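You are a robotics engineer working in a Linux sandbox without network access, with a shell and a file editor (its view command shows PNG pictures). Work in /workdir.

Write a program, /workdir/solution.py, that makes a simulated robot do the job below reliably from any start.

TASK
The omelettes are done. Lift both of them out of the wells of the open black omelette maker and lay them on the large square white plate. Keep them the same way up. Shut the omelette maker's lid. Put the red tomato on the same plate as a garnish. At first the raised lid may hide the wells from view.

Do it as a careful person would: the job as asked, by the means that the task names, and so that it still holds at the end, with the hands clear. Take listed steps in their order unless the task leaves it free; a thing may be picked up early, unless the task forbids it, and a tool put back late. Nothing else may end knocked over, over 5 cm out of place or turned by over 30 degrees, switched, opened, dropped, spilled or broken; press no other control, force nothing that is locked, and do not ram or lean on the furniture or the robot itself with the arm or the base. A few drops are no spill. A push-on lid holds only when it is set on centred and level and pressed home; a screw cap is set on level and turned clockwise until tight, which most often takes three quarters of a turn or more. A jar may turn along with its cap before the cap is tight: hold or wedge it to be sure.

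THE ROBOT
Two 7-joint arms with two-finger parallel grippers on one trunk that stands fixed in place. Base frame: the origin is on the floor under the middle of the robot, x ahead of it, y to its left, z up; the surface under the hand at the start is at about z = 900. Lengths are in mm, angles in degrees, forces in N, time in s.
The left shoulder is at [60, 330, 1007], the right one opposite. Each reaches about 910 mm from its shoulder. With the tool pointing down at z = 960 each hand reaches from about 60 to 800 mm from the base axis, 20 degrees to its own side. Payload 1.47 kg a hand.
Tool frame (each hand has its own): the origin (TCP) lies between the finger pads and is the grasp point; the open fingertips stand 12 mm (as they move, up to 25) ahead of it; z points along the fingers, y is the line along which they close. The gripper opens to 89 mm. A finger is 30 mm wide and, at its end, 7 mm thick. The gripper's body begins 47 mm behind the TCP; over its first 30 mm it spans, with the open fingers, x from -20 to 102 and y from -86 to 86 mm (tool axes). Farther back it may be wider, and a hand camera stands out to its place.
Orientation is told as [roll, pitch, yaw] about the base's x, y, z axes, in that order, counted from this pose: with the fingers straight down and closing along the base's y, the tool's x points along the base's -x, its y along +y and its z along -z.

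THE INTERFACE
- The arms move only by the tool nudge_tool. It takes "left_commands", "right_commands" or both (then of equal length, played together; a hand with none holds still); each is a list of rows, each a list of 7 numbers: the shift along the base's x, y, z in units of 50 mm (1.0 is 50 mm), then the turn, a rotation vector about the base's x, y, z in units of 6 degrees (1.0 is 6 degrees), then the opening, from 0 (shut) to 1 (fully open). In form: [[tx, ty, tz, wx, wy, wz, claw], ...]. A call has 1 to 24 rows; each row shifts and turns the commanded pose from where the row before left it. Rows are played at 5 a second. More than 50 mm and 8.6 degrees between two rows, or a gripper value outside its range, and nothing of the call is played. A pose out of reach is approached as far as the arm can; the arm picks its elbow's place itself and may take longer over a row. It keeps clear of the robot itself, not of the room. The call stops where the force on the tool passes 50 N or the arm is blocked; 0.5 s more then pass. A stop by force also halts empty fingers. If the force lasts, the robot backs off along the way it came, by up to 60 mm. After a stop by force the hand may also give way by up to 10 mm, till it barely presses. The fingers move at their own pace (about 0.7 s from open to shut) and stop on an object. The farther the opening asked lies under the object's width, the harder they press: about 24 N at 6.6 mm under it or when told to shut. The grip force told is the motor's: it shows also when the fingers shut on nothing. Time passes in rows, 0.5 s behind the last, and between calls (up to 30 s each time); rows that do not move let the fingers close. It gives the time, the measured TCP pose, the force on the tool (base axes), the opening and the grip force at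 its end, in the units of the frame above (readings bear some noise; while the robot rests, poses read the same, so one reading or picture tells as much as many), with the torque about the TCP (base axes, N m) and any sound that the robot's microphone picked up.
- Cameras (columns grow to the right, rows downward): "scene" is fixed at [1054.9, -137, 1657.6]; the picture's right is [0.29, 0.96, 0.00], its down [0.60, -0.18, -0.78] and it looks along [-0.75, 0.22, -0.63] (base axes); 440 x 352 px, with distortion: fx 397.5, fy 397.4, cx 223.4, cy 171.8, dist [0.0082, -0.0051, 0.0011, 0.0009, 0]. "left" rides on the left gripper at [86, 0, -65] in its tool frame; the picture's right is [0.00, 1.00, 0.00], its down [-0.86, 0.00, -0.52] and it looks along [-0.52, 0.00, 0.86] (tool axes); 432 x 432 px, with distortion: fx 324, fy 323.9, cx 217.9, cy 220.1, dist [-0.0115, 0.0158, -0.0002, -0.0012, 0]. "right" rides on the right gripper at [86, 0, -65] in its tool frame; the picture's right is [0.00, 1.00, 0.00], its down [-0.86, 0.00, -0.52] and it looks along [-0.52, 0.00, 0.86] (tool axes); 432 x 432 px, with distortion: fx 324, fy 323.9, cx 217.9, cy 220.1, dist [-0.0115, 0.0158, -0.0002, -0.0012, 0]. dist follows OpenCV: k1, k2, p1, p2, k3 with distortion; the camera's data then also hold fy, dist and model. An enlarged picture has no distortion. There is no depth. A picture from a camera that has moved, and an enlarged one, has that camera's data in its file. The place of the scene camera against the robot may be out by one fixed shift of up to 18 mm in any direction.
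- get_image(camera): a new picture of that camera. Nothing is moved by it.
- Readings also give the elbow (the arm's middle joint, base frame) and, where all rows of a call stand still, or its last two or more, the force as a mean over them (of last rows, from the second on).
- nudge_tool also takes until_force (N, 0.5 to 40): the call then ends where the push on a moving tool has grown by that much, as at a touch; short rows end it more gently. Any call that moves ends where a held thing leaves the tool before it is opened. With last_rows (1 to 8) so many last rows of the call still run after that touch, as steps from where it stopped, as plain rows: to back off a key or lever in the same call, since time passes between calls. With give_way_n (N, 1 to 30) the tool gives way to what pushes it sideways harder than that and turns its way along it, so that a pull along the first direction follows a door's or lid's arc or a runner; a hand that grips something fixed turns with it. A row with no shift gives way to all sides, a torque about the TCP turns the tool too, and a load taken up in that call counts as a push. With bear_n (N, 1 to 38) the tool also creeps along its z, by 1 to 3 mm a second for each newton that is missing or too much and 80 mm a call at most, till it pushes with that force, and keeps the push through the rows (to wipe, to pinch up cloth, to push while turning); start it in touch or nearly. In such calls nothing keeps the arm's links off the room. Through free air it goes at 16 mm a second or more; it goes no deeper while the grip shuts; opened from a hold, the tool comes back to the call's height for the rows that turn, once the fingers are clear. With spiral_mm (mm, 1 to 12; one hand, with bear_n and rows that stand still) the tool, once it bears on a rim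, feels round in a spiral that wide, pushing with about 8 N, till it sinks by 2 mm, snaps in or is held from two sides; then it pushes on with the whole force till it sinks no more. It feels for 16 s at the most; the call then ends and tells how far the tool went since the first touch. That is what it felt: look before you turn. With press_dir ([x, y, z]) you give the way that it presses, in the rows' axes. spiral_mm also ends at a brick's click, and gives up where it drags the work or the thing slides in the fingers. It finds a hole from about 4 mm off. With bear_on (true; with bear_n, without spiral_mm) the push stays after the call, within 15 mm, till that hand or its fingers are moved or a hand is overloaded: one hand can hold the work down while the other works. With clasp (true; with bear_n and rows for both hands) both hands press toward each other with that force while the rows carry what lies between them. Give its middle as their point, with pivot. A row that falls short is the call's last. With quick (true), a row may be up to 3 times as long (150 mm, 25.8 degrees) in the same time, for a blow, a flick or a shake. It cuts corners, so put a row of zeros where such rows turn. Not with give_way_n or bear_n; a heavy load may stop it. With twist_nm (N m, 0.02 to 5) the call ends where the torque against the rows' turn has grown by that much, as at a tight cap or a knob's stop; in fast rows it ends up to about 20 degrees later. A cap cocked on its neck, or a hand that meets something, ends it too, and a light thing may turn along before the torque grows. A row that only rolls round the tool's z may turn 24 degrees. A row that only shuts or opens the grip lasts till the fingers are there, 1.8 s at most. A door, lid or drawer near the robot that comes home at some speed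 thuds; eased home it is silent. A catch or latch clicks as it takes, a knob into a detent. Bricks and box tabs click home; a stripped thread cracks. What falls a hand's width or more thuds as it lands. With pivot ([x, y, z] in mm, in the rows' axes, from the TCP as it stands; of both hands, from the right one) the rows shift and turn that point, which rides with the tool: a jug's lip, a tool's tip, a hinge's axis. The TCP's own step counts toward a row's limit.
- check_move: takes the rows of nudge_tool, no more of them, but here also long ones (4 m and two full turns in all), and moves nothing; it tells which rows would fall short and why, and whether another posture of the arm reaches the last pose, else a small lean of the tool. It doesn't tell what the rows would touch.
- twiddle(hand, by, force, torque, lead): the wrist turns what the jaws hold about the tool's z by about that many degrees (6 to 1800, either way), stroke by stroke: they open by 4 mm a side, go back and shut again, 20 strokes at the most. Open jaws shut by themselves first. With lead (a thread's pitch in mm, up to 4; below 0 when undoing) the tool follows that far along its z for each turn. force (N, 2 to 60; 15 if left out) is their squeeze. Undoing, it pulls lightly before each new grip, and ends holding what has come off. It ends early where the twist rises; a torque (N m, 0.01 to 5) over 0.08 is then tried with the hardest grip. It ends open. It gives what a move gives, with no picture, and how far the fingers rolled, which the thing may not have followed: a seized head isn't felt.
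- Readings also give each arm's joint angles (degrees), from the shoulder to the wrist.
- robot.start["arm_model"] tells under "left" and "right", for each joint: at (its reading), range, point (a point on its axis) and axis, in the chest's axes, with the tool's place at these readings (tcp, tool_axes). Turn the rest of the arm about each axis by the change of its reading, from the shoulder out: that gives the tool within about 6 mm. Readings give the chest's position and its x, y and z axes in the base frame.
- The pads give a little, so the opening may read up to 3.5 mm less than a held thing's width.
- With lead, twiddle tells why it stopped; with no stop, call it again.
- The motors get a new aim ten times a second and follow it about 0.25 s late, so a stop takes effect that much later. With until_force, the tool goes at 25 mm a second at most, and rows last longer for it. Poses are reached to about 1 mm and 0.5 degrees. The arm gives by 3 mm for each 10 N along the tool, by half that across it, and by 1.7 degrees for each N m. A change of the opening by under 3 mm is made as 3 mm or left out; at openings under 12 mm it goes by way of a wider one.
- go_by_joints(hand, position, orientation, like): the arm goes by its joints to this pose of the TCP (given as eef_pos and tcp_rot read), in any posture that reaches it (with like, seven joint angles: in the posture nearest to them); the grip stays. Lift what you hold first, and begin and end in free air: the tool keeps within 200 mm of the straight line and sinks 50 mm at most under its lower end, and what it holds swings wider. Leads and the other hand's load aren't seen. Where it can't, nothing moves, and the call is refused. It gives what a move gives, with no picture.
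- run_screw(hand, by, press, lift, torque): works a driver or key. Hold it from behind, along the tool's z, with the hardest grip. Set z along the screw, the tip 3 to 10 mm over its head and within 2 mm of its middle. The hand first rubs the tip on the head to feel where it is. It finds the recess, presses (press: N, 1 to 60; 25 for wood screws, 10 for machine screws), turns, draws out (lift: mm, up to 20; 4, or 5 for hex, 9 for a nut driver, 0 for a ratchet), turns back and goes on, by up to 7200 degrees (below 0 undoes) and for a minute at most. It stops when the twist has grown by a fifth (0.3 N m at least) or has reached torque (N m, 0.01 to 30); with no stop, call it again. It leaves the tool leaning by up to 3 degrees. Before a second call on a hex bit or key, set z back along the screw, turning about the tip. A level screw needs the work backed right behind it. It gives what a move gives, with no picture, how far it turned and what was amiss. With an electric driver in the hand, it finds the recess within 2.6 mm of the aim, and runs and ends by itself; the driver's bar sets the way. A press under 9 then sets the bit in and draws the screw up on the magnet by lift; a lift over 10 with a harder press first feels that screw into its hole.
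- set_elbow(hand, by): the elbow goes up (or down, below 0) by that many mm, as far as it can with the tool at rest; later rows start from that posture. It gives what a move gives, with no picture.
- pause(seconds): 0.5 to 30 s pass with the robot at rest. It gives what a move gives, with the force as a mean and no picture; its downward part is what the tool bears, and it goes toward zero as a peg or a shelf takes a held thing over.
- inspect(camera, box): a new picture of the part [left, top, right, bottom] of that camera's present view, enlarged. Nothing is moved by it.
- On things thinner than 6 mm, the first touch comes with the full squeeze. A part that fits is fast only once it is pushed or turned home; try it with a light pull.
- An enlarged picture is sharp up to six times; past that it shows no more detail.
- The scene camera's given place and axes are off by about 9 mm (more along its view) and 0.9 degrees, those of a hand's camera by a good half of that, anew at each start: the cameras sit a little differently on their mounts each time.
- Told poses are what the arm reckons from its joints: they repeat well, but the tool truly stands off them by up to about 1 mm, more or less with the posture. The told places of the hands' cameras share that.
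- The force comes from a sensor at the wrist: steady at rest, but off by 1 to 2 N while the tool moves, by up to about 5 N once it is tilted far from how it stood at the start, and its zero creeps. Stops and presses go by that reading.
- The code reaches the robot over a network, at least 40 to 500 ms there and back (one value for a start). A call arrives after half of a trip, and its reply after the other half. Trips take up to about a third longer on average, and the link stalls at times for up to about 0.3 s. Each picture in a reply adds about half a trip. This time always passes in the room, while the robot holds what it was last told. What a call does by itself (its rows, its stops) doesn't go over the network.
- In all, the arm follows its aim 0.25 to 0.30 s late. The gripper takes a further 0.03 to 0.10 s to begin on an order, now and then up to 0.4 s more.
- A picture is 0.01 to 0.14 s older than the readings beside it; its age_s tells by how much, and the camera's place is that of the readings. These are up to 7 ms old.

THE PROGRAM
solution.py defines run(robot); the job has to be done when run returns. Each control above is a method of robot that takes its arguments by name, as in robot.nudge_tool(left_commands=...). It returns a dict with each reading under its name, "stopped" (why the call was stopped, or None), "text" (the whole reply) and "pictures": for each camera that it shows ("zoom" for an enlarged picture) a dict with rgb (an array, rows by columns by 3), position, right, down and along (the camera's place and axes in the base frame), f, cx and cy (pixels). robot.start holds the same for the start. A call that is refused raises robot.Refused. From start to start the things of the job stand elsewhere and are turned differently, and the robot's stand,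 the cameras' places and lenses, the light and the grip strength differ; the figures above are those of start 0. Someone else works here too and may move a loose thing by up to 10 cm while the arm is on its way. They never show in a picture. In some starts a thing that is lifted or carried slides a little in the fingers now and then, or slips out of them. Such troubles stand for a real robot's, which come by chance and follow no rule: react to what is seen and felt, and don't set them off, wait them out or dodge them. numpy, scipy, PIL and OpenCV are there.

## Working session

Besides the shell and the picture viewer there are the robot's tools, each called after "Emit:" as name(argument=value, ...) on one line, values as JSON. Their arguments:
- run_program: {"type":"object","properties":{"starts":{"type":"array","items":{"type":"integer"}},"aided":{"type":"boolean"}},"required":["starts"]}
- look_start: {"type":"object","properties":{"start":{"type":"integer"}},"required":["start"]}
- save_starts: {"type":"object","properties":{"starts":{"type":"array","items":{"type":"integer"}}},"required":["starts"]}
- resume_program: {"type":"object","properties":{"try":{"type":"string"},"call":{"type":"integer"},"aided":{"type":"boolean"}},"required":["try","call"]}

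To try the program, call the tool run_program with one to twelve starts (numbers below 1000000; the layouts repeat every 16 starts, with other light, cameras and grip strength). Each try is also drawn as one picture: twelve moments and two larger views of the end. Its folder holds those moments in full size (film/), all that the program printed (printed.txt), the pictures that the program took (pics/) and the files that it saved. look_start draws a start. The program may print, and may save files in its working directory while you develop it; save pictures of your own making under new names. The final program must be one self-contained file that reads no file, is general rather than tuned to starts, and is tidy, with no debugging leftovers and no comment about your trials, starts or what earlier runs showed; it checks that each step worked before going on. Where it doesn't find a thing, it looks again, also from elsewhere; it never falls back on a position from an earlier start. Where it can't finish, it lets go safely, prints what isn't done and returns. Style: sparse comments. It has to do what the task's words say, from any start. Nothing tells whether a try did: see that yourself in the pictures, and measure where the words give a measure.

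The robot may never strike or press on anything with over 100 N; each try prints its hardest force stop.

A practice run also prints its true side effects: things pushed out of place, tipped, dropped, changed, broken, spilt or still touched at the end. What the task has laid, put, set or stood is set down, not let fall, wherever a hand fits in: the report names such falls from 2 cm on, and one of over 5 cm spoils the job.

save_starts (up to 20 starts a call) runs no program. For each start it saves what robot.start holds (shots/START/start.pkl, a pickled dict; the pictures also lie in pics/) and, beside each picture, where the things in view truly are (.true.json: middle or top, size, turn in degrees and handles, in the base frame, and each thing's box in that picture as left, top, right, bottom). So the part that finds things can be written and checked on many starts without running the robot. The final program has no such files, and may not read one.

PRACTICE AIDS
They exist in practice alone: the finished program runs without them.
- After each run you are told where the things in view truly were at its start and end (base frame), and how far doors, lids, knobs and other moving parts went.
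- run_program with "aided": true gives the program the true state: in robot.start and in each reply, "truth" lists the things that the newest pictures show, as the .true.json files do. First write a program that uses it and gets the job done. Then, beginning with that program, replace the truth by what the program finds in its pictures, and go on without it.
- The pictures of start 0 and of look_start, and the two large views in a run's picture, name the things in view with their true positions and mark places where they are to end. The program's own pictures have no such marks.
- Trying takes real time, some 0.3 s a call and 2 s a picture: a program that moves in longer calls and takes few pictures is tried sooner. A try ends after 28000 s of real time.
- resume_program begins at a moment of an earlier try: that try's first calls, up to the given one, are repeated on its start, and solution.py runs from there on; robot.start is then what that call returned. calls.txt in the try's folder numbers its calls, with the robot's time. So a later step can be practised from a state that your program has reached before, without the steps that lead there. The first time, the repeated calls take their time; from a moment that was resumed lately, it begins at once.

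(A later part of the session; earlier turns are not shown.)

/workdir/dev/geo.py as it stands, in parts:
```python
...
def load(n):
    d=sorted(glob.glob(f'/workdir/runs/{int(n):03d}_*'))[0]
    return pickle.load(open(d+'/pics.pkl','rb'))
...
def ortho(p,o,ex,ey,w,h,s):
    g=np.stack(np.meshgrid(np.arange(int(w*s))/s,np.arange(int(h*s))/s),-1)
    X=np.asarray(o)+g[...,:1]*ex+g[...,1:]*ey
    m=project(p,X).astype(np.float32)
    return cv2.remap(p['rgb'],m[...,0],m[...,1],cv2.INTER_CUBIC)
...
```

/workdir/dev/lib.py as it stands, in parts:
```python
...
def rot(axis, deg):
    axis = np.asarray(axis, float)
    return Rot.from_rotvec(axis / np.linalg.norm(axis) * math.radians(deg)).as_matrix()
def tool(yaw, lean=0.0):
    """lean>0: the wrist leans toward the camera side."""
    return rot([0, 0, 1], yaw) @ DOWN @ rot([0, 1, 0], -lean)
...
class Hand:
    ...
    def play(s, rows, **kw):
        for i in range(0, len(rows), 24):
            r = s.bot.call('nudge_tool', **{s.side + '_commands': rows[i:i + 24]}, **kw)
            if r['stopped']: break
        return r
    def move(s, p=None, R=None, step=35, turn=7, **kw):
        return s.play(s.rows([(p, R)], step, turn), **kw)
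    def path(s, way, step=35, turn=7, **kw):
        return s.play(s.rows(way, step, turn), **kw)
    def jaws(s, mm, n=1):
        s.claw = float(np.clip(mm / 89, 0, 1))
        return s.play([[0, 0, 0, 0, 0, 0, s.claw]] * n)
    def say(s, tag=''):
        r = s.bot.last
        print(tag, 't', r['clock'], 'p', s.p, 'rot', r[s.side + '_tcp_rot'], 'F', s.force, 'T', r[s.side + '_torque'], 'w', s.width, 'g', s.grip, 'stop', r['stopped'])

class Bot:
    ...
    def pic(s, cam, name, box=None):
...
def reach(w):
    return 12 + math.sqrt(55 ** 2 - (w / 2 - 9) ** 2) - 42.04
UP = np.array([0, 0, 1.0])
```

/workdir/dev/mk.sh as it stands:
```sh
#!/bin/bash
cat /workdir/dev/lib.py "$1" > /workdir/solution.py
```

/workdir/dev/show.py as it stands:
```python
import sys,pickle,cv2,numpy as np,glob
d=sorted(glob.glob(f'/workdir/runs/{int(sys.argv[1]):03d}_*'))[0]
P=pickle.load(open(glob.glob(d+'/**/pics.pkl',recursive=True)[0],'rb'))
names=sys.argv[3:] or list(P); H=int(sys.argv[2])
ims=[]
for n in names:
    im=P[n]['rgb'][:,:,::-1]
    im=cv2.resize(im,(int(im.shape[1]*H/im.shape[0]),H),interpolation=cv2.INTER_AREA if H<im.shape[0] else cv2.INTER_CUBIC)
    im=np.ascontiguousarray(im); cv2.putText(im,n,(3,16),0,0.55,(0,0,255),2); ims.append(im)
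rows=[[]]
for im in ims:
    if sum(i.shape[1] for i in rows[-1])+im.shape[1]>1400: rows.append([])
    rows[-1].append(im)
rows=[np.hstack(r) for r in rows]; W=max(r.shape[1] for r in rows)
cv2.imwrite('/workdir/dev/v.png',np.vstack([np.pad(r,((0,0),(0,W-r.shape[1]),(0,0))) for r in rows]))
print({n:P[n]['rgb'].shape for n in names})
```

View /workdir/dev/v.png

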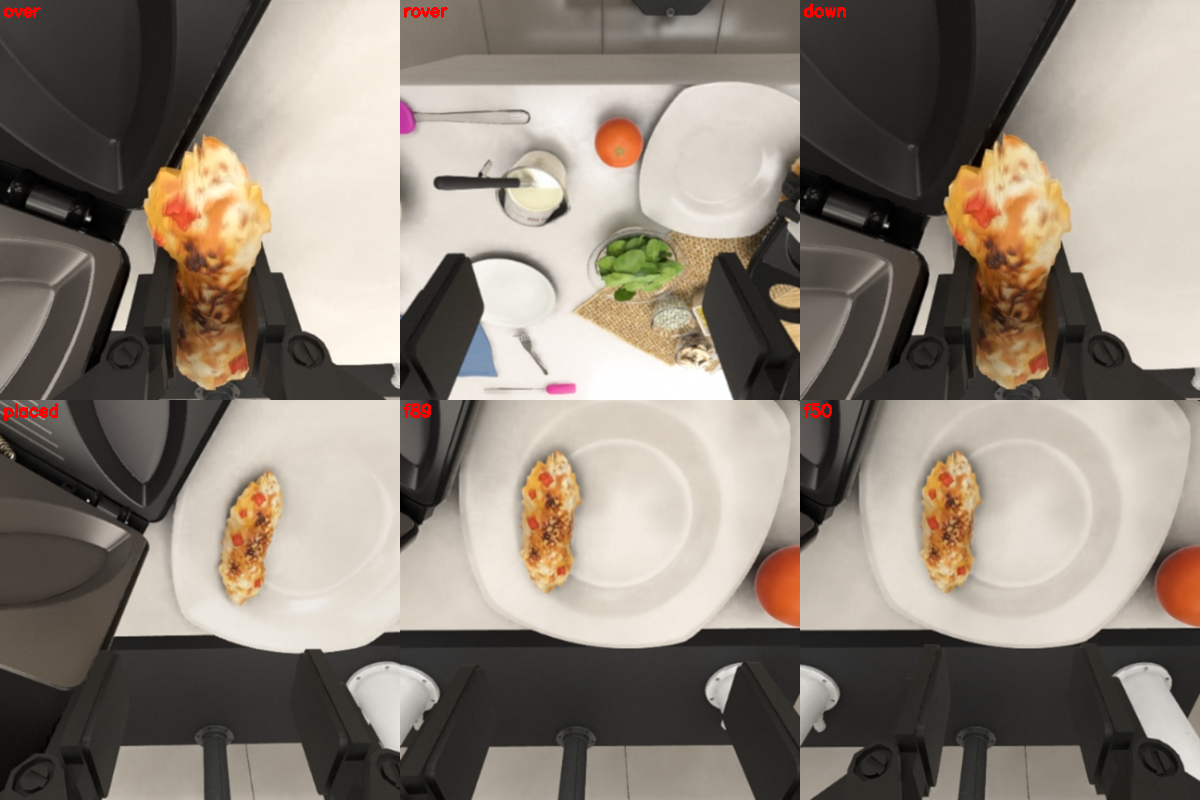

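Emit:
resume_program(try="006_start0", call=35, aided=true)

```text
start 0: the program ran to its end; ended at 167 s after 52 calls; force stops 0; side effects: none; picture: runs/008_start0/film.png
truly, at the start (base frame, mm): omelette middle [575.0, 162.0, 948.0]; square dinner plate middle [446.0, -34.0, 915.0], turned 89.0 degrees; omelette middle [598.0, 262.0, 948.0]; omelette maker lid middle [489.0, 234.0, 1038.0], turned to 99.0 degrees (shut 0.0, open 99.0); tomato middle [389.0, -233.0, 934.0]; omelette maker switch middle [469.0, 238.0, 1032.0], turned to -11.0 degrees (shut -11.0, open 11.0); spinach leaf middle [546.0, -177.0, 979.0], turned -167.0 degrees; spinach leaf middle [559.0, -184.0, 975.0], turned -8.0 degrees; spinach leaf middle [564.0, -185.0, 970.0], turned -38.0 degrees; spinach leaf middle [554.0, -203.0, 968.0], turned -20.0 degrees; spinach leaf middle [553.0, -179.0, 954.0], turned 68.0 degrees; spinach leaf middle [571.0, -215.0, 984.0], turned 131.0 degrees; spinach leaf middle [595.0, -179.0, 988.0], turned -95.0 degrees; spinach leaf middle [578.0, -153.0, 958.0], turned -119.0 degrees; spinach leaf middle [588.0, -189.0, 978.0], turned -87.0 degrees; spinach leaf middle [599.0, -159.0, 971.0], turned 100.0 degrees
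truly, at the end (base frame, mm): omelette middle [445.0, 26.0, 924.0]; square dinner plate middle [447.0, -35.0, 915.0], turned 89.0 degrees; omelette middle [598.0, 262.0, 948.0]; omelette maker lid middle [489.0, 234.0, 1038.0], turned to 99.0 degrees (shut 0.0, open 99.0); tomato middle [389.0, -233.0, 934.0]; spinach leaf middle [546.0, -177.0, 979.0], turned -167.0 degrees; spinach leaf middle [559.0, -184.0, 975.0], turned -8.0 degrees; spinach leaf middle [553.0, -179.0, 954.0], turned 68.0 degrees; spinach leaf middle [578.0, -153.0, 958.0], turned -119.0 degrees; spinach leaf middle [554.0, -203.0, 968.0], turned -20.0 degrees; spinach leaf middle [598.0, -144.0, 967.0], turned -65.0 degrees; spinach leaf middle [595.0, -179.0, 988.0], turned -95.0 degrees; spinach leaf middle [599.0, -159.0, 971.0], turned 100.0 degrees; spinach leaf middle [606.0, -156.0, 975.0], turned 150.0 degrees; spinach leaf middle [571.0, -215.0, 984.0], turned 131.0 degrees; spinach leaf middle [588.0, -189.0, 978.0], turned -87.0 degrees
truly, parts that move: omelette maker lid turns from 0 (shut) to 99 (open) degrees: 99 at the start, 99 to 99 on the way, 99 at the end; omelette maker switch turns from -11 (shut) to 11 (open) degrees: -11 at the start, -11 to -11 on the way, -11 at the end
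side t 68.4 p [ 542.3   16.8 1013.1] rot [0.1, -0.1, -158.7] F [ 0.3 -0.3 -0.6] T [0.04, 0.05, 0.0] w 27.4 g 2.9 stop None
over t 70.7 p [444.8  35.  990.2] rot [-0.2, 0.3, -179.8] F [-0.4  0.1 -0.8] T [-0.01, -0.05, 0.01] w 27.4 g 2.7 stop None
down t 77.6 p [445.7  34.2 947.5] rot [-0.1, 0.3, -179.8] F [ 0.4 -1.1  1.2] T [-0.04, 0.0, -0.01] w 26.6 g 2.5 stop stopped in row 24 (left hand): the force on the tool changed by as much as was asked; the commanded pose now lies on the row's line, as far along as the tool got
tip 922.7083485566958
open t 79.8 p [445.6  34.  947.9] rot [-0.1, 0.4, -179.8] F [-0.2 -1.5  1.3] T [-0.01, -0.01, 0.0] w 36.7 g 0.3 stop None
open t 81.5 p [445.5  34.5 948.8] rot [-0.1, 0.4, -179.8] F [-0.1  0.   0.2] T [-0.03, -0.01, 0.01] w 46.8 g 0.0 stop None
open t 82.6 p [445.8  34.6 949.9] rot [-0.1, 0.4, -179.8] F [0.  0.1 0.1] T [-0.01, 0.0, 0.0] w 57.2 g 0.0 stop None
open t 83.7 p [445.7  34.5 950.9] rot [-0.1, 0.4, -179.8] F [0.  0.2 0. ] T [-0.03, -0.01, 0.0] w 67.3 g 0.0 stop None
[([445.0, 28.0, 924.0], 940.0, [[394.0, 34.0, 925.0], [404.0, 11.0, 928.0], [495.0, 22.0, 925.0], [486.0, 42.0, 928.0]])]
0 0 tip 909.8 [ 0.6 -0.1  0.9]
0 -30 tip 909.4 [0.2 0.2 0.8]
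0 -50 tip 908.9 [0.  0.2 1.4]
0 -65 tip 912.2 [-0.3  0.5  1.3]
0 -80 tip 918.0 [-0.2  0.5  1.3]
0 -95 tip 921.1 [-0.1  0.6  1.5]
0 -110 tip 924.0 [-0.3  0.6  1.1]
-70 0 tip 914.4 [0.1 0.2 0.9]
70 0 tip 917.4 [-0.5  0.   1.5]
-60 -60 tip 918.6 [-0.1  0.6  0.6]
-80 -80 tip 922.3 [0.2 0.4 1. ]
[([445.0, 26.0, 924.0], 940.0, [[395.0, 32.0, 924.0], [404.0, 9.0, 927.0], [495.0, 20.0, 924.0], [486.0, 41.0, 927.0]])]
```

```bash
cd /workdir; python3 dev/show.py 8 400 down placed f89
```

```text
{'down': (432, 432, 3), 'placed': (432, 432, 3), 'f89': (432, 432, 3)}
```

View /workdir/dev/v.png

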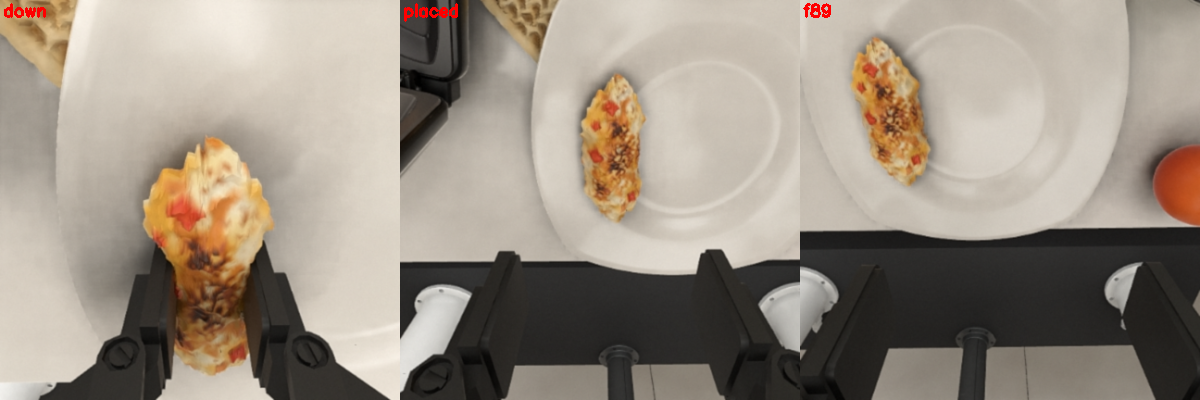

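```bash
cd /workdir; cat > dev/e6.py <<'E'

def om(p):
    return [(t['centre'], t['top_z'], t['corners']) for t in p['truth'] if t['name'] == 'omelette'][:1]
def lid(p):
    return [t['now'] for t in p['truth'] if t['name'] == 'omelette maker lid']
def run(robot):
    b = Bot(robot); L, Rr = b.left, b.right
    L.claw = 27 / 89
    a = math.radians(-12.8); u = np.array([math.cos(a), math.sin(a), 0]); v = np.array([-u[1], u[0], 0])
    L.move(L.p - 150 * v, step=15)
    c = np.array([446, -34, 0.])
    L.move(c + [0, 0, 990], tool(180), step=15)
    L.move(c + [0, 0, 920], step=2, until_force=1.5)
    for w in [20, 14, 0]:
        L.jaws(w, 3); print(w, L.width, L.grip)
    L.jaws(70, 3)
    L.move(L.p + 120 * UP)
    p = b.pic('left', 'placed'); print(om(p))
    L.claw = 0
    piv = np.array([518, 228, 954.])
    L.path([([380, 40, 1150], tool(150)), ([330, 150, 1240], tool(90)), ([360, 264, 1240], tool(-12.8, 20))]); L.say('behind'); print(L.q)
    def at(deg, r=195, off=25):
        t = math.radians(deg); e = u * math.cos(t) + UP * math.sin(t); n = -u * math.sin(t) + UP * math.cos(t)
        return piv + e * r + n * off
    R = tool(-12.8, 20)
    L.move(at(108) - R[:, 2] * 25, R); L.say('ready')
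    b.pic('scene', 's0'); b.pic('left', 'l0')
    for d in [102, 96, 90, 84, 78, 70, 60]:
        L.move(at(d) - R[:, 2] * 25, R, step=5)
        p = b.pic('scene', 's%d' % d); print(d, L.p, L.force, lid(p), b.last['stopped'], b.last.get('sound'))
E
dev/mk.sh dev/e6.py
```

```text
(no output)
```

Emit:
resume_program(try="006_start0", call=35, aided=true)

```text
start 0: the program ran to its end; ended at 118 s after 29 calls; force stops 0; side effects: none; picture: runs/009_start0/film.png
truly, at the start (base frame, mm): omelette middle [575.0, 162.0, 948.0]; square dinner plate middle [446.0, -34.0, 915.0], turned 89.0 degrees; omelette middle [598.0, 262.0, 948.0]; omelette maker lid middle [489.0, 234.0, 1038.0], turned to 99.0 degrees (shut 0.0, open 99.0); tomato middle [389.0, -233.0, 934.0]; omelette maker switch middle [469.0, 238.0, 1032.0], turned to -11.0 degrees (shut -11.0, open 11.0); spinach leaf middle [546.0, -177.0, 979.0], turned -167.0 degrees; spinach leaf middle [559.0, -184.0, 975.0], turned -8.0 degrees; spinach leaf middle [564.0, -185.0, 970.0], turned -38.0 degrees; spinach leaf middle [554.0, -203.0, 968.0], turned -20.0 degrees; spinach leaf middle [553.0, -179.0, 954.0], turned 68.0 degrees; spinach leaf middle [571.0, -215.0, 984.0], turned 131.0 degrees; spinach leaf middle [595.0, -179.0, 988.0], turned -95.0 degrees; spinach leaf middle [578.0, -153.0, 958.0], turned -119.0 degrees; spinach leaf middle [588.0, -189.0, 978.0], turned -87.0 degrees; spinach leaf middle [599.0, -159.0, 971.0], turned 100.0 degrees
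truly, at the end (base frame, mm): omelette middle [444.0, -34.0, 919.0]; square dinner plate middle [446.0, -35.0, 915.0], turned 89.0 degrees; omelette maker lid middle [606.0, 210.0, 970.0], turned to -0.0 degrees (shut 0.0, open 99.0); tomato middle [389.0, -233.0, 934.0]; omelette maker switch middle [604.0, 211.0, 991.0], turned to -11.0 degrees (shut -11.0, open 11.0); omelette maker middle [623.0, 206.0, 932.0], turned 76.0 degrees; parsley sprig middle [661.0, 375.0, 941.0], turned 92.0 degrees; parsley bunch middle [565.0, 443.0, 962.0], turned 90.0 degrees; leaf-shaped mat middle [546.0, 408.0, 901.0], its own corners [[761.0, 250.0, 902.0], [696.0, 491.0, 901.0], [455.0, 594.0, 901.0], [426.0, 242.0, 901.0]], 100% lying open; small whisk middle [427.0, -379.0, 982.0], turned 91.0 degrees; square cheese bowl middle [735.0, 3.0, 930.0], turned 94.0 degrees; bamboo chopping board middle [653.0, 450.0, 911.0], turned 145.0 degrees; flat woven place mat middle [821.0, 199.0, 901.0], its own corners [[1030.0, 25.0, 901.0], [904.0, 457.0, 901.0], [614.0, 372.0, 901.0], [740.0, -60.0, 901.0]], 100% lying open; measuring jug middle [447.0, -365.0, 941.0], turned -112.0 degrees; spinach leaf middle [546.0, -177.0, 979.0], turned -167.0 degrees; spinach leaf middle [571.0, -215.0, 984.0], turned 131.0 degrees
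truly, parts that move: omelette maker lid turns from 0 (shut) to 99 (open) degrees: 99 at the start, 0 to 99 on the way, -0 at the end; omelette maker switch turns from -11 (shut) to 11 (open) degrees: -11 at the start, -11 to -11 on the way, -11 at the end
20 21.2 4.5
14 15.8 7.7
0 9.7 23.6
[([444.0, -34.0, 919.0], 934.0, [[394.0, -25.0, 916.0], [396.0, -41.0, 917.0], [494.0, -42.0, 921.0], [493.0, -26.0, 923.0]])]
behind t 96.3 p [ 359.8  264.2 1240.1] rot [-0.1, -19.8, -13.0] F [0.4 0.6 0.6] T [-0.07, 0.1, -0.01] w 0.0 g 17.4 stop None
[  86.6  -54.6  -25.9  108.2  -38.8  106.2 -141.1]
ready t 98.1 p [ 427.7  248.1 1155.2] rot [0.1, -19.9, -12.8] F [0.2 0.4 0.4] T [-0.03, 0.07, 0.0] w 0.0 g 17.4 stop None
102 [ 446.3  244.6 1163.3] [0.3 0.3 0.4] [99.0] None None
96 [ 465.7  239.8 1169.1] [0.  0.6 0.2] [94.2] None None
90 [ 484.8  235.1 1172.4] [0.  0.8 0.3] [88.5] None None
84 [ 505.7  231.4 1174.1] [0.2 0.7 0.6] [82.5] None None
78 [ 524.8  226.2 1173.5] [ 0.1 -0.1  0.6] [76.7] None None
70 [ 551.7  220.1 1169.6] [0.4 0.6 0.2] [-0.0] None None
60 [ 583.4  213.1 1159.3] [0.3 0.4 0.4] [-0.0] None None
```

```bash
cd /workdir; python3 dev/show.py 9 340 placed l0 s0 s84 s60
```

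```text
{'placed': (432, 432, 3), 'l0': (432, 432, 3), 's0': (352, 440, 3), 's84': (352, 440, 3), 's60': (352, 440, 3)}
```

View /workdir/dev/v.png

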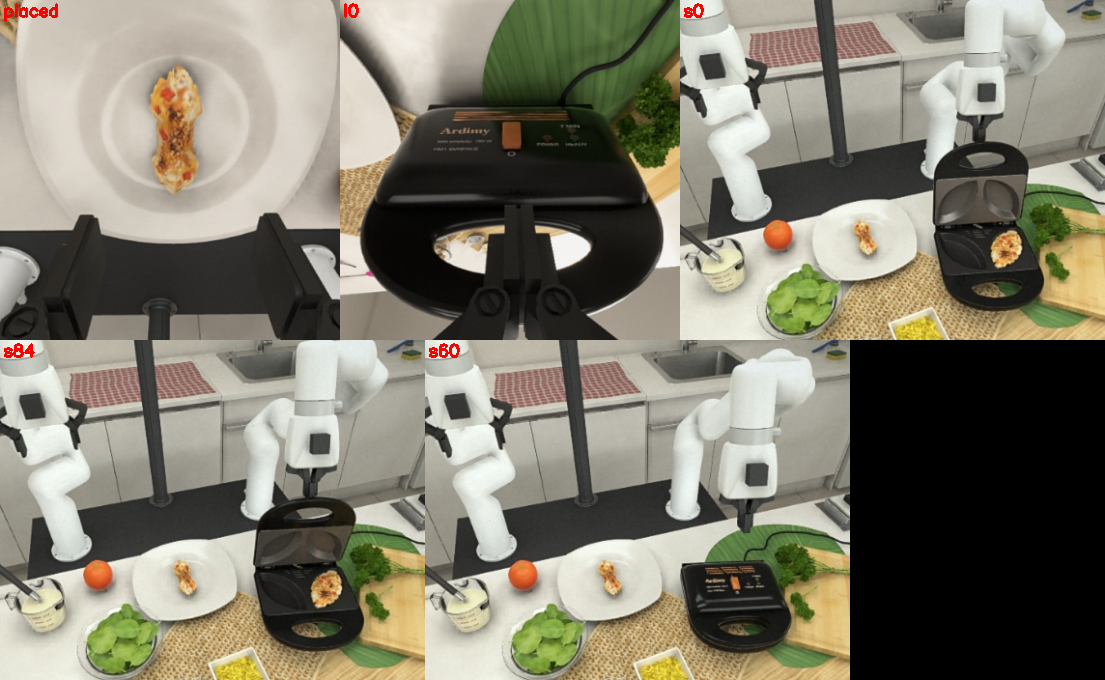

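```bash
cd /workdir; tail -2 runs/009_start0/calls.txt; cat > dev/e7.py <<'E'

def run(robot):
    b = Bot(robot); L, Rr = b.left, b.right
    a = math.radians(-13.8); u = np.array([math.cos(a), math.sin(a), 0]); v = np.array([-u[1], u[0], 0])
    piv = np.array([521, 230, 954.])
    L.claw = 0
    R = tool(-13.8 + 90) ; R = rot(v, -15) @ R
    for r in [150, 170, 180, 195, 205]:
        L.move(piv + u * r + UP * 60 - R[:, 2] * 25, R)
        L.move(L.p - 75 * UP, step=3, until_force=2)
        t = L.p + L.R[:, 2] * 25 - piv
        print(r, 'tip u %.1f z %.1f' % (t @ u, t[2]), L.force, b.last['stopped'] is not None)
        L.move(piv + u * r + UP * 60 - R[:, 2] * 25, R)
    L.jaws(89)
    L.move(piv + u * 150 + UP * 140, tool(-13.8, 10)); b.pic('left', 'top'); L.say()
    L.move([450, 330, 1200], tool(0))
    Rr.move([500, -100, 1150], tool(77, 30))
    Rr.move([660, -10, 1060], tool(77, 45)); Rr.say()
    b.pic('right', 'side'); b.pic('right', 'sidez', [130, 130, 340, 340])
E
dev/mk.sh dev/e7.py
```

```text
63 117.0 s nudge_tool
64 117.4 s get_image
```

Emit:
resume_program(try="009_start0", call=64)

```text
start 0: the program ran to its end; ended at 173 s after 24 calls; force stops 0; side effects: jug was pushed out of place; picture: runs/010_start0/film.png
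truly, at the start (base frame, mm): omelette middle [575.0, 162.0, 948.0]; square dinner plate middle [446.0, -34.0, 915.0], turned 89.0 degrees; omelette middle [598.0, 262.0, 948.0]; omelette maker lid middle [489.0, 234.0, 1038.0], turned to 99.0 degrees (shut 0.0, open 99.0); tomato middle [389.0, -233.0, 934.0]; omelette maker switch middle [469.0, 238.0, 1032.0], turned to -11.0 degrees (shut -11.0, open 11.0); spinach leaf middle [546.0, -177.0, 979.0], turned -167.0 degrees; spinach leaf middle [559.0, -184.0, 975.0], turned -8.0 degrees; spinach leaf middle [564.0, -185.0, 970.0], turned -38.0 degrees; spinach leaf middle [554.0, -203.0, 968.0], turned -20.0 degrees; spinach leaf middle [553.0, -179.0, 954.0], turned 68.0 degrees; spinach leaf middle [571.0, -215.0, 984.0], turned 131.0 degrees; spinach leaf middle [595.0, -179.0, 988.0], turned -95.0 degrees; spinach leaf middle [578.0, -153.0, 958.0], turned -119.0 degrees; spinach leaf middle [588.0, -189.0, 978.0], turned -87.0 degrees; spinach leaf middle [599.0, -159.0, 971.0], turned 100.0 degrees
truly, at the end (base frame, mm): omelette middle [444.0, -34.0, 919.0]; square dinner plate middle [446.0, -35.0, 915.0], turned 89.0 degrees; omelette maker lid middle [606.0, 210.0, 970.0], turned to -0.0 degrees (shut 0.0, open 99.0); tomato middle [389.0, -233.0, 934.0]; spinach leaf middle [546.0, -177.0, 979.0], turned -167.0 degrees; spinach leaf middle [595.0, -179.0, 988.0], turned -95.0 degrees; spinach leaf middle [559.0, -184.0, 975.0], turned -8.0 degrees; spinach leaf middle [606.0, -156.0, 975.0], turned 150.0 degrees; spinach leaf middle [599.0, -159.0, 971.0], turned 100.0 degrees; spinach leaf middle [598.0, -144.0, 967.0], turned -65.0 degrees; spinach leaf middle [588.0, -189.0, 978.0],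 turned -87.0 degrees; spinach leaf middle [578.0, -153.0, 958.0], turned -119.0 degrees; spinach leaf middle [571.0, -215.0, 984.0], turned 131.0 degrees; spinach leaf middle [553.0, -179.0, 954.0], turned 68.0 degrees; spinach leaf middle [605.0, -230.0, 984.0], turned 132.0 degrees; spinach leaf middle [626.0, -193.0, 969.0], turned 101.0 degrees
truly, parts that move: omelette maker lid turns from 0 (shut) to 99 (open) degrees: 99 at the start, 0 to 99 on the way, -0 at the end; omelette maker switch turns from -11 (shut) to 11 (open) degrees: -11 at the start, -11 to -11 on the way, -11 at the end
150 tip u 150.9 z 19.9 [1.2 0.3 0.1] True
170 tip u 171.0 z -3.6 [ 3.6 -0.7 -0.3] True
180 tip u 179.9 z -12.5 [0.3 0.4 1.2] True
195 tip u 195.6 z 13.6 [-0.5  0.7  1.9] True
205 tip u 204.5 z 14.1 [-0.2  0.9  2.4] True
 t 163.6 p [ 667.3  193.7 1094.2] rot [0.0, -10.2, -14.1] F [0.4 0.2 0.1] T [-0.02, 0.08, 0.0] w 88.9 g 0.0 stop None
 t 171.7 p [ 513.3  -98.1 1145.9] rot [2.1, -30.8, 69.2] F [ 0.6 -0.8  0. ] T [0.07, 0.05, 0.08] w 88.9 g 0.1 stop None
```

```bash
cd /workdir; python3 dev/show.py 10 432
```

```text
{'top': (432, 432, 3), 'side': (432, 432, 3), 'sidez': (432, 432, 3)}
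```

View /workdir/dev/v.png

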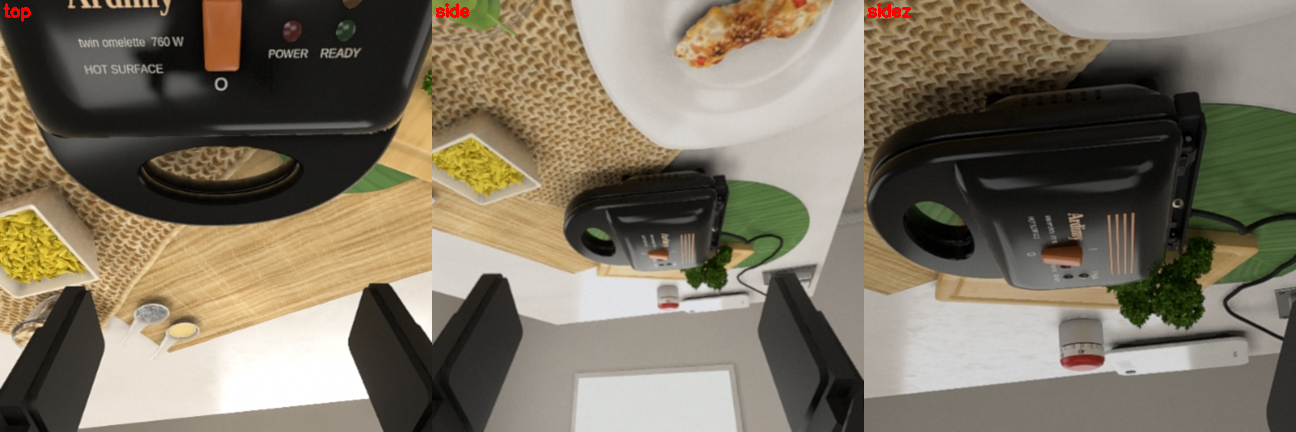

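```bash
cd /workdir/dev; cat > t2.py <<'E'
from geo import *
UP=np.array([0,0,1.])
def fr(a):
    a=math.radians(a); u=np.array([math.cos(a),math.sin(a),0]); return u,np.array([-u[1],u[0],0])
def grid(im):
    im=(255*(im[:,:,::-1]/255.)**0.5).astype(np.uint8).copy()
    for k in range(-120,121,20): cv2.line(im,((k+120)*3,0),((k+120)*3,600),(255,255,0),1); cv2.putText(im,str(k),((k+120)*3+2,12),0,.4,(0,255,255))
    for k in range(120,241,20): cv2.line(im,(0,(k-120)*3),(960,(k-120)*3),(255,255,0),1); cv2.putText(im,str(k),(2,(k-120)*3-2),0,.4,(0,255,255))
    return im
u,v=fr(-13.8); piv=np.array([521,230,954.])
A=grid(ortho(load(10)['top'],piv+120*u-120*v+12*UP,v,u,240,120,3))
u,v=fr(-12.8); piv=np.array([518,228,954.]); t=math.radians(99); e=u*math.cos(t)+UP*math.sin(t); n=-u*math.sin(t)+UP*math.cos(t)
B=grid(ortho(load(9)['l0'],piv+120*e-120*v+12*n,v,e,240,120,3))
C=grid(ortho(load(2)['b'],piv+120*e-120*v+3*n,v,e,240,120,3))
D=grid(ortho(load(2)['c'],piv+120*u-120*v-2*UP,v,u,240,120,3))
cv2.imwrite('v.png',np.vstack([np.hstack([A,B]),np.hstack([C,D])]))
E
python3 t2.py
```

```text
(no output)
```

View /workdir/dev/v.png

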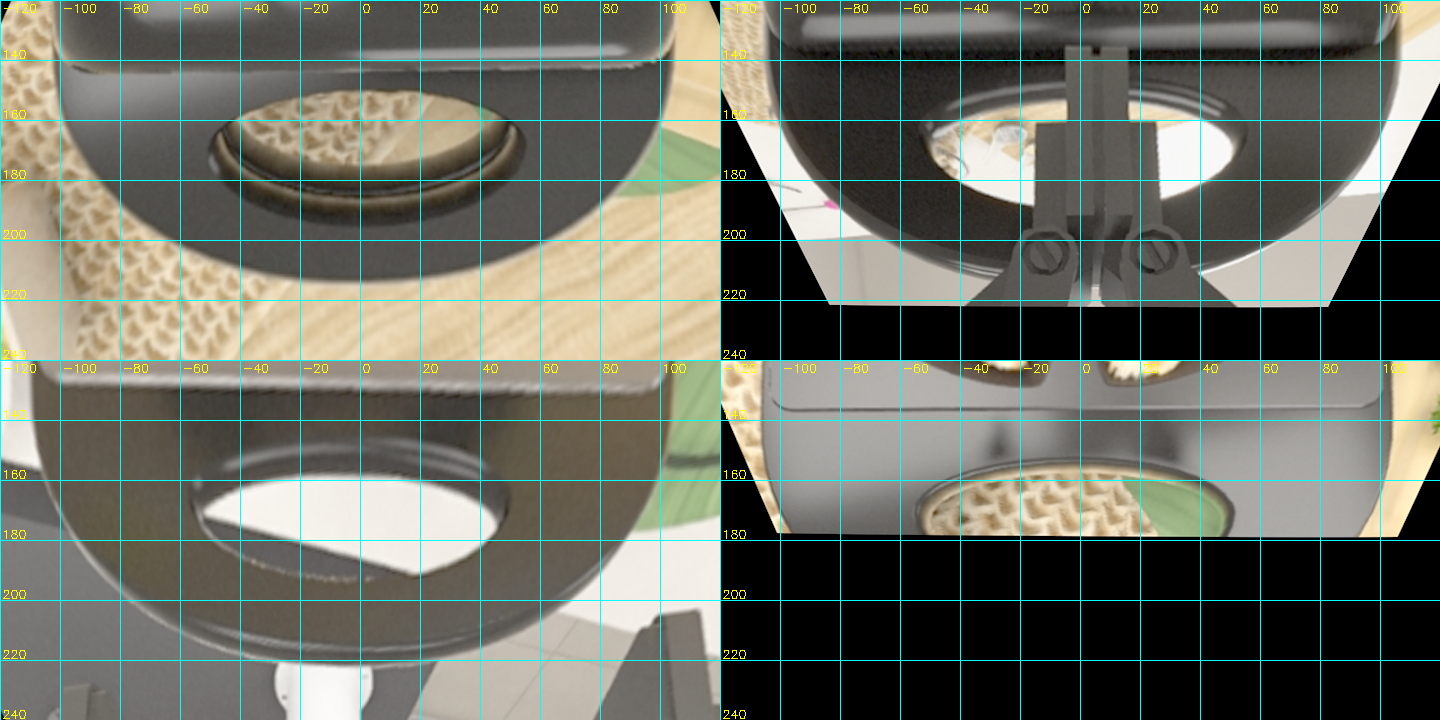

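```bash
cd /workdir; cat > dev/e8.py <<'E'

def om(p):
    return [(t['centre'], t['top_z']) for t in p['truth'] if t['name'] == 'omelette']
a = math.radians(-12.8); u = np.array([math.cos(a), math.sin(a), 0]); v = np.array([-u[1], u[0], 0])
def tipto(L, tip, R, w, **kw):
    L.claw = w / 89
    return L.move(tip - R[:, 2] * reach(w), R, **kw)
def finish(b, name, side, dy):
    L = b.left
    b.pic('left', name + 'grip'); b.pic('scene', name + 'sgrip', [265, 225, 365, 305])
    r = L.move(L.p + 40 * UP, step=5); L.say('lift')
    p = b.pic('left', name + 'lift'); b.pic('scene', name + 'slift', [265, 215, 365, 295]); print(om(p))
    if L.grip < 0.6: return
    L.move(L.p - (150 if side < 0 else 250) * v, step=25)
    c = np.array([446, -34, 0.])
    L.move(c + [0, dy, 990], tool(180), step=25); L.say('over')
    b.pic('left', name + 'over')
    L.move(c + [0, dy, 920], step=2, until_force=1.2); L.say('down')
    L.claw = 62 / 89; L.move(L.p + 0 * UP)
    L.move(L.p + 90 * UP); b.pic('left', name + 'placed')
    L.move([560, 30, 1040])
def symmetric(b, name, c, side, wend):
    L = b.left; R = tool(180 - 12.8 - side * 35)
    tipto(L, c + 1010 * UP, R, 54); b.pic('left', name + 'before')
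    tipto(L, c + 962 * UP, R, 54)
    for w in np.arange(54, wend - 1, -4):
        L.jaws(w)
        L.move(L.p - 16 * UP, step=2, until_force=5)
        print(w, L.width, 'tip %.1f' % (L.p[2] - reach(L.width)), L.force, L.grip)
def rolled(b, name, c, side, roll, wend):
    L = b.left; R0 = tool(180 - 12.8 - side * 35)
    out = R0[:, 1] * np.sign(R0[:, 1] @ u)
    R = rot(np.cross(UP, out), roll) @ R0
    y = R[:, 1] * np.sign(R[:, 1] @ out)
    W = 70
    tipto(L, c + 1010 * UP, R0, W); b.pic('left', name + 'before')
    def low(s, z, w, **kw): tipto(L, c + out * s + z * UP - y * w / 2, R, w, **kw)
    low(29, 965, W)
    for s, z in [(28, 953), (24, 949), (20, 945), (16, 941.5), (12, 938.5), (8, 938.5)]:
        low(s, z, W, step=3)
        p = b.pic('left', name + 's%d' % s); print(s, z, L.force, L.grip, om(p))
    for w in np.arange(62, wend - 1, -4):
        low(8, 938.5, w); print(w, L.force, L.grip)
def run(robot):
    b = Bot(robot); L = b.left
    A, B = np.array([575., 163., 0]), np.array([598., 262., 0])
    rolled(b, 'A', A, -1, 20, 42); finish(b, 'A', -1, -35)
    symmetric(b, 'B', B, 1, 38); finish(b, 'B', 1, 40)
E
dev/mk.sh dev/e8.py
```

```text
(no output)
```

Emit:
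resume_program(try="003_start0", call=5, aided=true)

```text
start 0: the program ran to its end; ended at 87 s after 53 calls; force stops 1, the hardest at 50 N; side effects: none; picture: runs/011_start0/film.png
truly, at the start (base frame, mm): omelette middle [575.0, 162.0, 948.0]; square dinner plate middle [446.0, -34.0, 915.0], turned 89.0 degrees; omelette middle [598.0, 262.0, 948.0]; omelette maker lid middle [489.0, 234.0, 1038.0], turned to 99.0 degrees (shut 0.0, open 99.0); tomato middle [389.0, -233.0, 934.0]; omelette maker switch middle [469.0, 238.0, 1032.0], turned to -11.0 degrees (shut -11.0, open 11.0); spinach leaf middle [546.0, -177.0, 979.0], turned -167.0 degrees; spinach leaf middle [559.0, -184.0, 975.0], turned -8.0 degrees; spinach leaf middle [564.0, -185.0, 970.0], turned -38.0 degrees; spinach leaf middle [554.0, -203.0, 968.0], turned -20.0 degrees; spinach leaf middle [553.0, -179.0, 954.0], turned 68.0 degrees; spinach leaf middle [571.0, -215.0, 984.0], turned 131.0 degrees; spinach leaf middle [595.0, -179.0, 988.0], turned -95.0 degrees; spinach leaf middle [578.0, -153.0, 958.0], turned -119.0 degrees; spinach leaf middle [588.0, -189.0, 978.0], turned -87.0 degrees; spinach leaf middle [599.0, -159.0, 971.0], turned 100.0 degrees
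truly, at the end (base frame, mm): omelette middle [510.0, -15.0, 927.0]; square dinner plate middle [446.0, -35.0, 915.0], turned 89.0 degrees; omelette middle [598.0, 265.0, 948.0]; omelette maker lid middle [489.0, 237.0, 1038.0], turned to 99.0 degrees (shut 0.0, open 99.0); tomato middle [389.0, -233.0, 934.0]; omelette maker middle [620.0, 208.0, 933.0], turned 77.0 degrees; parsley sprig middle [661.0, 375.0, 941.0], turned 92.0 degrees; parsley bunch middle [565.0, 443.0, 962.0], turned 90.0 degrees; leaf-shaped mat middle [545.0, 409.0, 901.0], its own corners [[761.0, 250.0, 902.0], [696.0, 491.0, 901.0], [455.0, 595.0, 901.0], [424.0, 244.0, 901.0]], 100% lying open; bamboo chopping board middle [653.0, 450.0, 911.0], turned 145.0 degrees; flat woven place mat middle [821.0, 199.0, 901.0], its own corners [[1030.0, 25.0, 901.0], [904.0, 457.0, 901.0], [614.0, 372.0, 901.0], [740.0, -60.0, 901.0]], 100% lying open; square cheese bowl middle [735.0, 3.0, 930.0], turned 94.0 degrees; omelette maker cord middle [471.0, 529.0, 917.0]; small whisk middle [427.0, -379.0, 982.0], turned 91.0 degrees; crocheted raffia mat middle [720.0, -35.0, 902.0], its own corners [[995.0, -98.0, 902.0], [687.0, 243.0, 903.0], [450.0, 29.0, 902.0], [744.0, -299.0, 902.0]], 100% lying open; measuring jug middle [447.0, -365.0, 941.0], turned -112.0 degrees
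truly, parts that move: omelette maker lid turns from 0 (shut) to 99 (open) degrees: 99 at the start, 99 to 99 on the way, 99 at the end; omelette maker switch turns from -11 (shut) to 11 (open) degrees: -11 at the start, -11 to -11 on the way, -11 at the end
28 953 [-0.2  0.1  0.3] 0.0 [([575.0, 162.0, 948.0], 961.0), ([598.0, 262.0, 948.0], 960.0)]
24 949 [ 0.7 -0.7  2.7] 0.9 [([574.0, 163.0, 948.0], 961.0), ([598.0, 262.0, 948.0], 960.0)]
20 945 [ 2.1 -3.6  7.3] 2.6 [([573.0, 164.0, 948.0], 961.0), ([598.0, 262.0, 948.0], 960.0)]
16 941.5 [ 0.9 -6.7 17.3] 5.4 [([573.0, 166.0, 948.0], 962.0), ([598.0, 263.0, 948.0], 960.0)]
12 938.5 [  5.  -13.4  27.4] 11.7 [([572.0, 167.0, 948.0], 963.0), ([598.0, 263.0, 947.0], 960.0)]
8 938.5 [-0.7  0.3  2.7] 0.0 [([561.0, 192.0, 962.0], 982.0), ([598.0, 266.0, 948.0], 960.0)]
62 [-0.6 -0.5  0.7] 0.3
58 [ 0.1 -0.4  3. ] 0.3
54 [ 0.2 -0.2  3.8] 0.9
50 [-1.  -0.1  3.8] 0.7
46 [-0.6 -0.3  4.7] 1.3
42 [-0.5 -0.2  5.3] 1.7
lift t 42.2 p [ 573.5  167.3 1004.9] rot [-19.9, -0.2, -158.2] F [ 0.   0.1 -0.5] T [-0.02, 0.0, -0.01] w 40.7 g 0.9 stop None
[([568.0, 175.0, 982.0], 1002.0), ([598.0, 266.0, 948.0], 960.0)]
over t 47.7 p [445.9 -68.6 989.7] rot [-0.5, 0.0, -179.7] F [0.1 0.  0. ] T [0.0, 0.02, 0.01] w 40.0 g 0.1 stop None
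down t 56.4 p [446.6 -69.1 933.3] rot [-0.5, 0.0, -179.6] F [-0.4  0.2  1.4] T [0.03, -0.02, 0.01] w 40.3 g 0.3 stop stopped in row 7 (left hand): the force on the tool changed by as much as was asked; the commanded pose now lies on the row's line, as far along as the tool got
54 54.4 tip 953.1 [0.4 0.2 0.7] 0.1
50 50.0 tip 950.7 [1.  1.2 1.2] 0.2
46 44.3 tip 947.9 [0.8 0.8 1.6] 0.9
42 42.1 tip 946.9 [0.6 1.3 2.2] 1.1
38 36.7 tip 944.5 [0.2 0.1 2.4] 1.9
lift t 85.8 p [ 597.9  262.7 1008.1] rot [-0.2, 0.0, 132.4] F [-0.2  0.2  0.1] T [-0.03, -0.03, 0.01] w 38.9 g 0.1 stop None
[([510.0, -15.0, 927.0], 948.0), ([598.0, 265.0, 948.0], 960.0)]
```

```bash
cd /workdir; cut -c1-200 runs/011_start0/printed.txt | head -14; python3 dev/show.py 11 280 As20 As8 Agrip Alift Asgrip Aslift Aplaced Bgrip Blift
```

```text
28 953 [-0.2  0.1  0.3] 0.0 [([575.0, 162.0, 948.0], 961.0), ([598.0, 262.0, 948.0], 960.0)]
24 949 [ 0.7 -0.7  2.7] 0.9 [([574.0, 163.0, 948.0], 961.0), ([598.0, 262.0, 948.0], 960.0)]
20 945 [ 2.1 -3.6  7.3] 2.6 [([573.0, 164.0, 948.0], 961.0), ([598.0, 262.0, 948.0], 960.0)]
16 941.5 [ 0.9 -6.7 17.3] 5.4 [([573.0, 166.0, 948.0], 962.0), ([598.0, 263.0, 948.0], 960.0)]
12 938.5 [  5.  -13.4  27.4] 11.7 [([572.0, 167.0, 948.0], 963.0), ([598.0, 263.0, 947.0], 960.0)]
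8 938.5 [-0.7  0.3  2.7] 0.0 [([561.0, 192.0, 962.0], 982.0), ([598.0, 266.0, 948.0], 960.0)]
62 [-0.6 -0.5  0.7] 0.3
58 [ 0.1 -0.4  3. ] 0.3
54 [ 0.2 -0.2  3.8] 0.9
50 [-1.  -0.1  3.8] 0.7
46 [-0.6 -0.3  4.7] 1.3
42 [-0.5 -0.2  5.3] 1.7
lift t 42.2 p [ 573.5  167.3 1004.9] rot [-19.9, -0.2, -158.2] F [ 0.   0.1 -0.5] T [-0.02, 0.0, -0.01] w 40.7 g 0.9 stop None
[([568.0, 175.0, 982.0], 1002.0), ([598.0, 266.0, 948.0], 960.0)]
{'As20': (432, 432, 3), 'As8': (432, 432, 3), 'Agrip': (432, 432, 3), 'Alift': (432, 432, 3), 'Asgrip': (351, 440, 3), 'Aslift': (351, 440, 3), 'Aplaced': (432, 432, 3), 'Bgrip': (432, 432, 3), 'Blift': (432, 432, 3)}
```

View /workdir/dev/v.png

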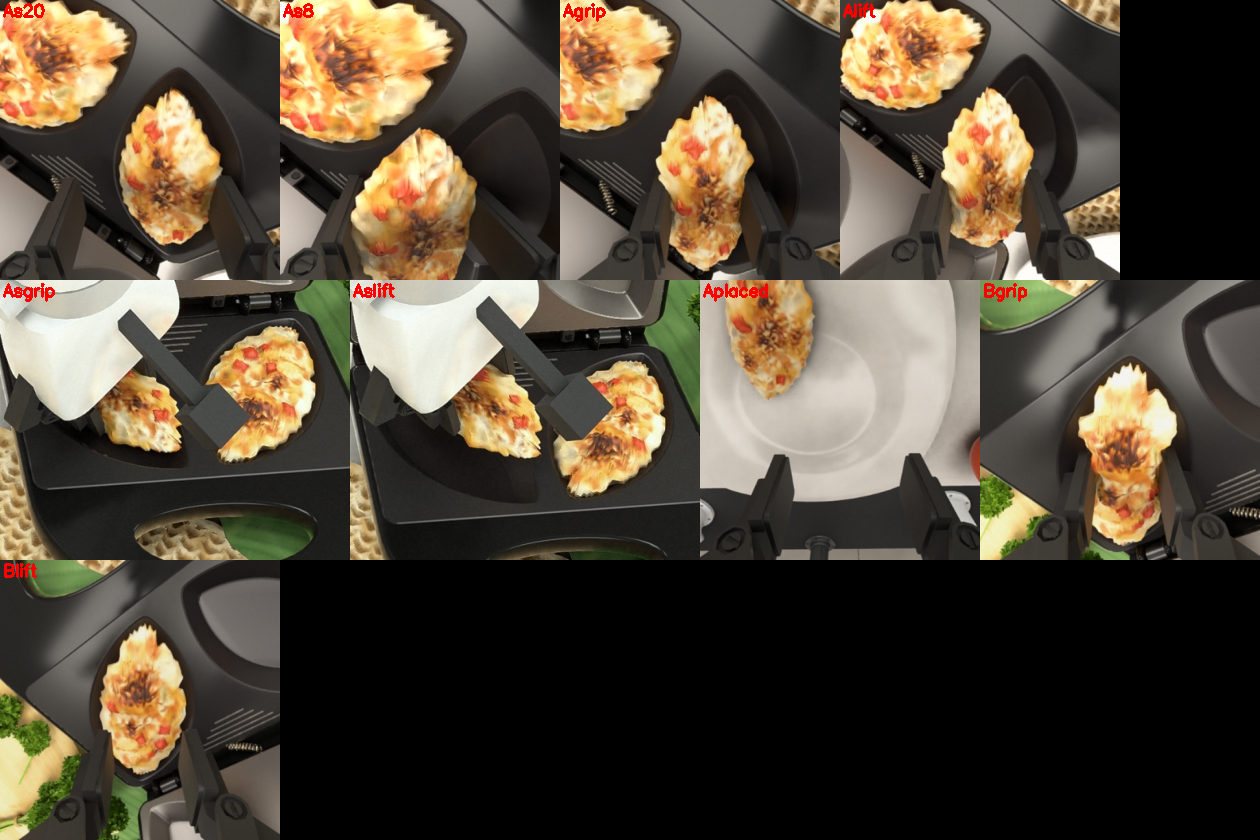

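```bash
cd /workdir; cat > dev/e9.py <<'E'

def om(p):
    return [(t['centre'], t['top_z']) for t in p['truth'] if t['name'] == 'omelette']
a = math.radians(-12.8); u = np.array([math.cos(a), math.sin(a), 0]); v = np.array([-u[1], u[0], 0])
def tipto(L, tip, R, w, **kw):
    L.claw = w / 89
    return L.move(tip - R[:, 2] * reach(w), R, **kw)
def finish(b, name, side, dy):
    L = b.left
    r = L.move(L.p + 32 * UP, step=5); L.say('lift')
    p = b.pic('left', name + 'lift'); print(om(p))
    if L.grip < 0.6: return
    c = np.array([446, -34, 0.])
    L.path([(L.p - (150 if side < 0 else 250) * v, None), (c + [0, dy, 975], tool(180))], step=35); L.say('over')
    b.pic('left', name + 'over')
    L.move(c + [0, dy, 920], step=4, until_force=1.2); L.say('down')
    L.claw = 62 / 89; L.move(L.p + 0 * UP)
    L.move(L.p + 90 * UP + [-20, 0, 0]); b.pic('left', name + 'placed')
    L.move([560, 30, 1040])
def symmetric(b, name, c, side, wend):
    L = b.left; R = tool(180 - 12.8 - side * 35)
    tipto(L, c + 1010 * UP, R, 66); b.pic('left', name + 'before')
    tipto(L, c + 965 * UP, R, 66)
    L.move(L.p - 20 * UP, step=2, until_force=2)
    rim = L.p[2] - reach(L.width); print('rim', rim)
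    tipto(L, c + (rim + 1.5) * UP, R, 57)
    ws = np.linspace(57, wend, int((57 - wend) / 3.2) + 1)[1:]
    rows = []; z = L.p[2]
    for w in ws:
        zz = rim - 1.0 - (57 - w) / 2 + reach(w)
        rows += [[0, 0, 0, 0, 0, 0, w / 89], [0, 0, (zz - z) / 50, 0, 0, 0, w / 89]]; z = zz
    L.claw = wend / 89
    L.play([[float(x) for x in r] for r in rows]); L.say('shut'); print('tip', L.p[2] - reach(L.width))
def run(robot):
    b = Bot(robot); L = b.left
    A, B = np.array([575., 163., 0]), np.array([598., 262., 0])
    symmetric(b, 'A', A, -1, WEND); finish(b, 'A', -1, -33)
    symmetric(b, 'B', B, 1, WEND); finish(b, 'B', 1, 33)
    L.move([440, -34, 1060], tool(180)); b.pic('left', 'end')
WEND = 32
E
dev/mk.sh dev/e9.py
```

```text
(no output)
```

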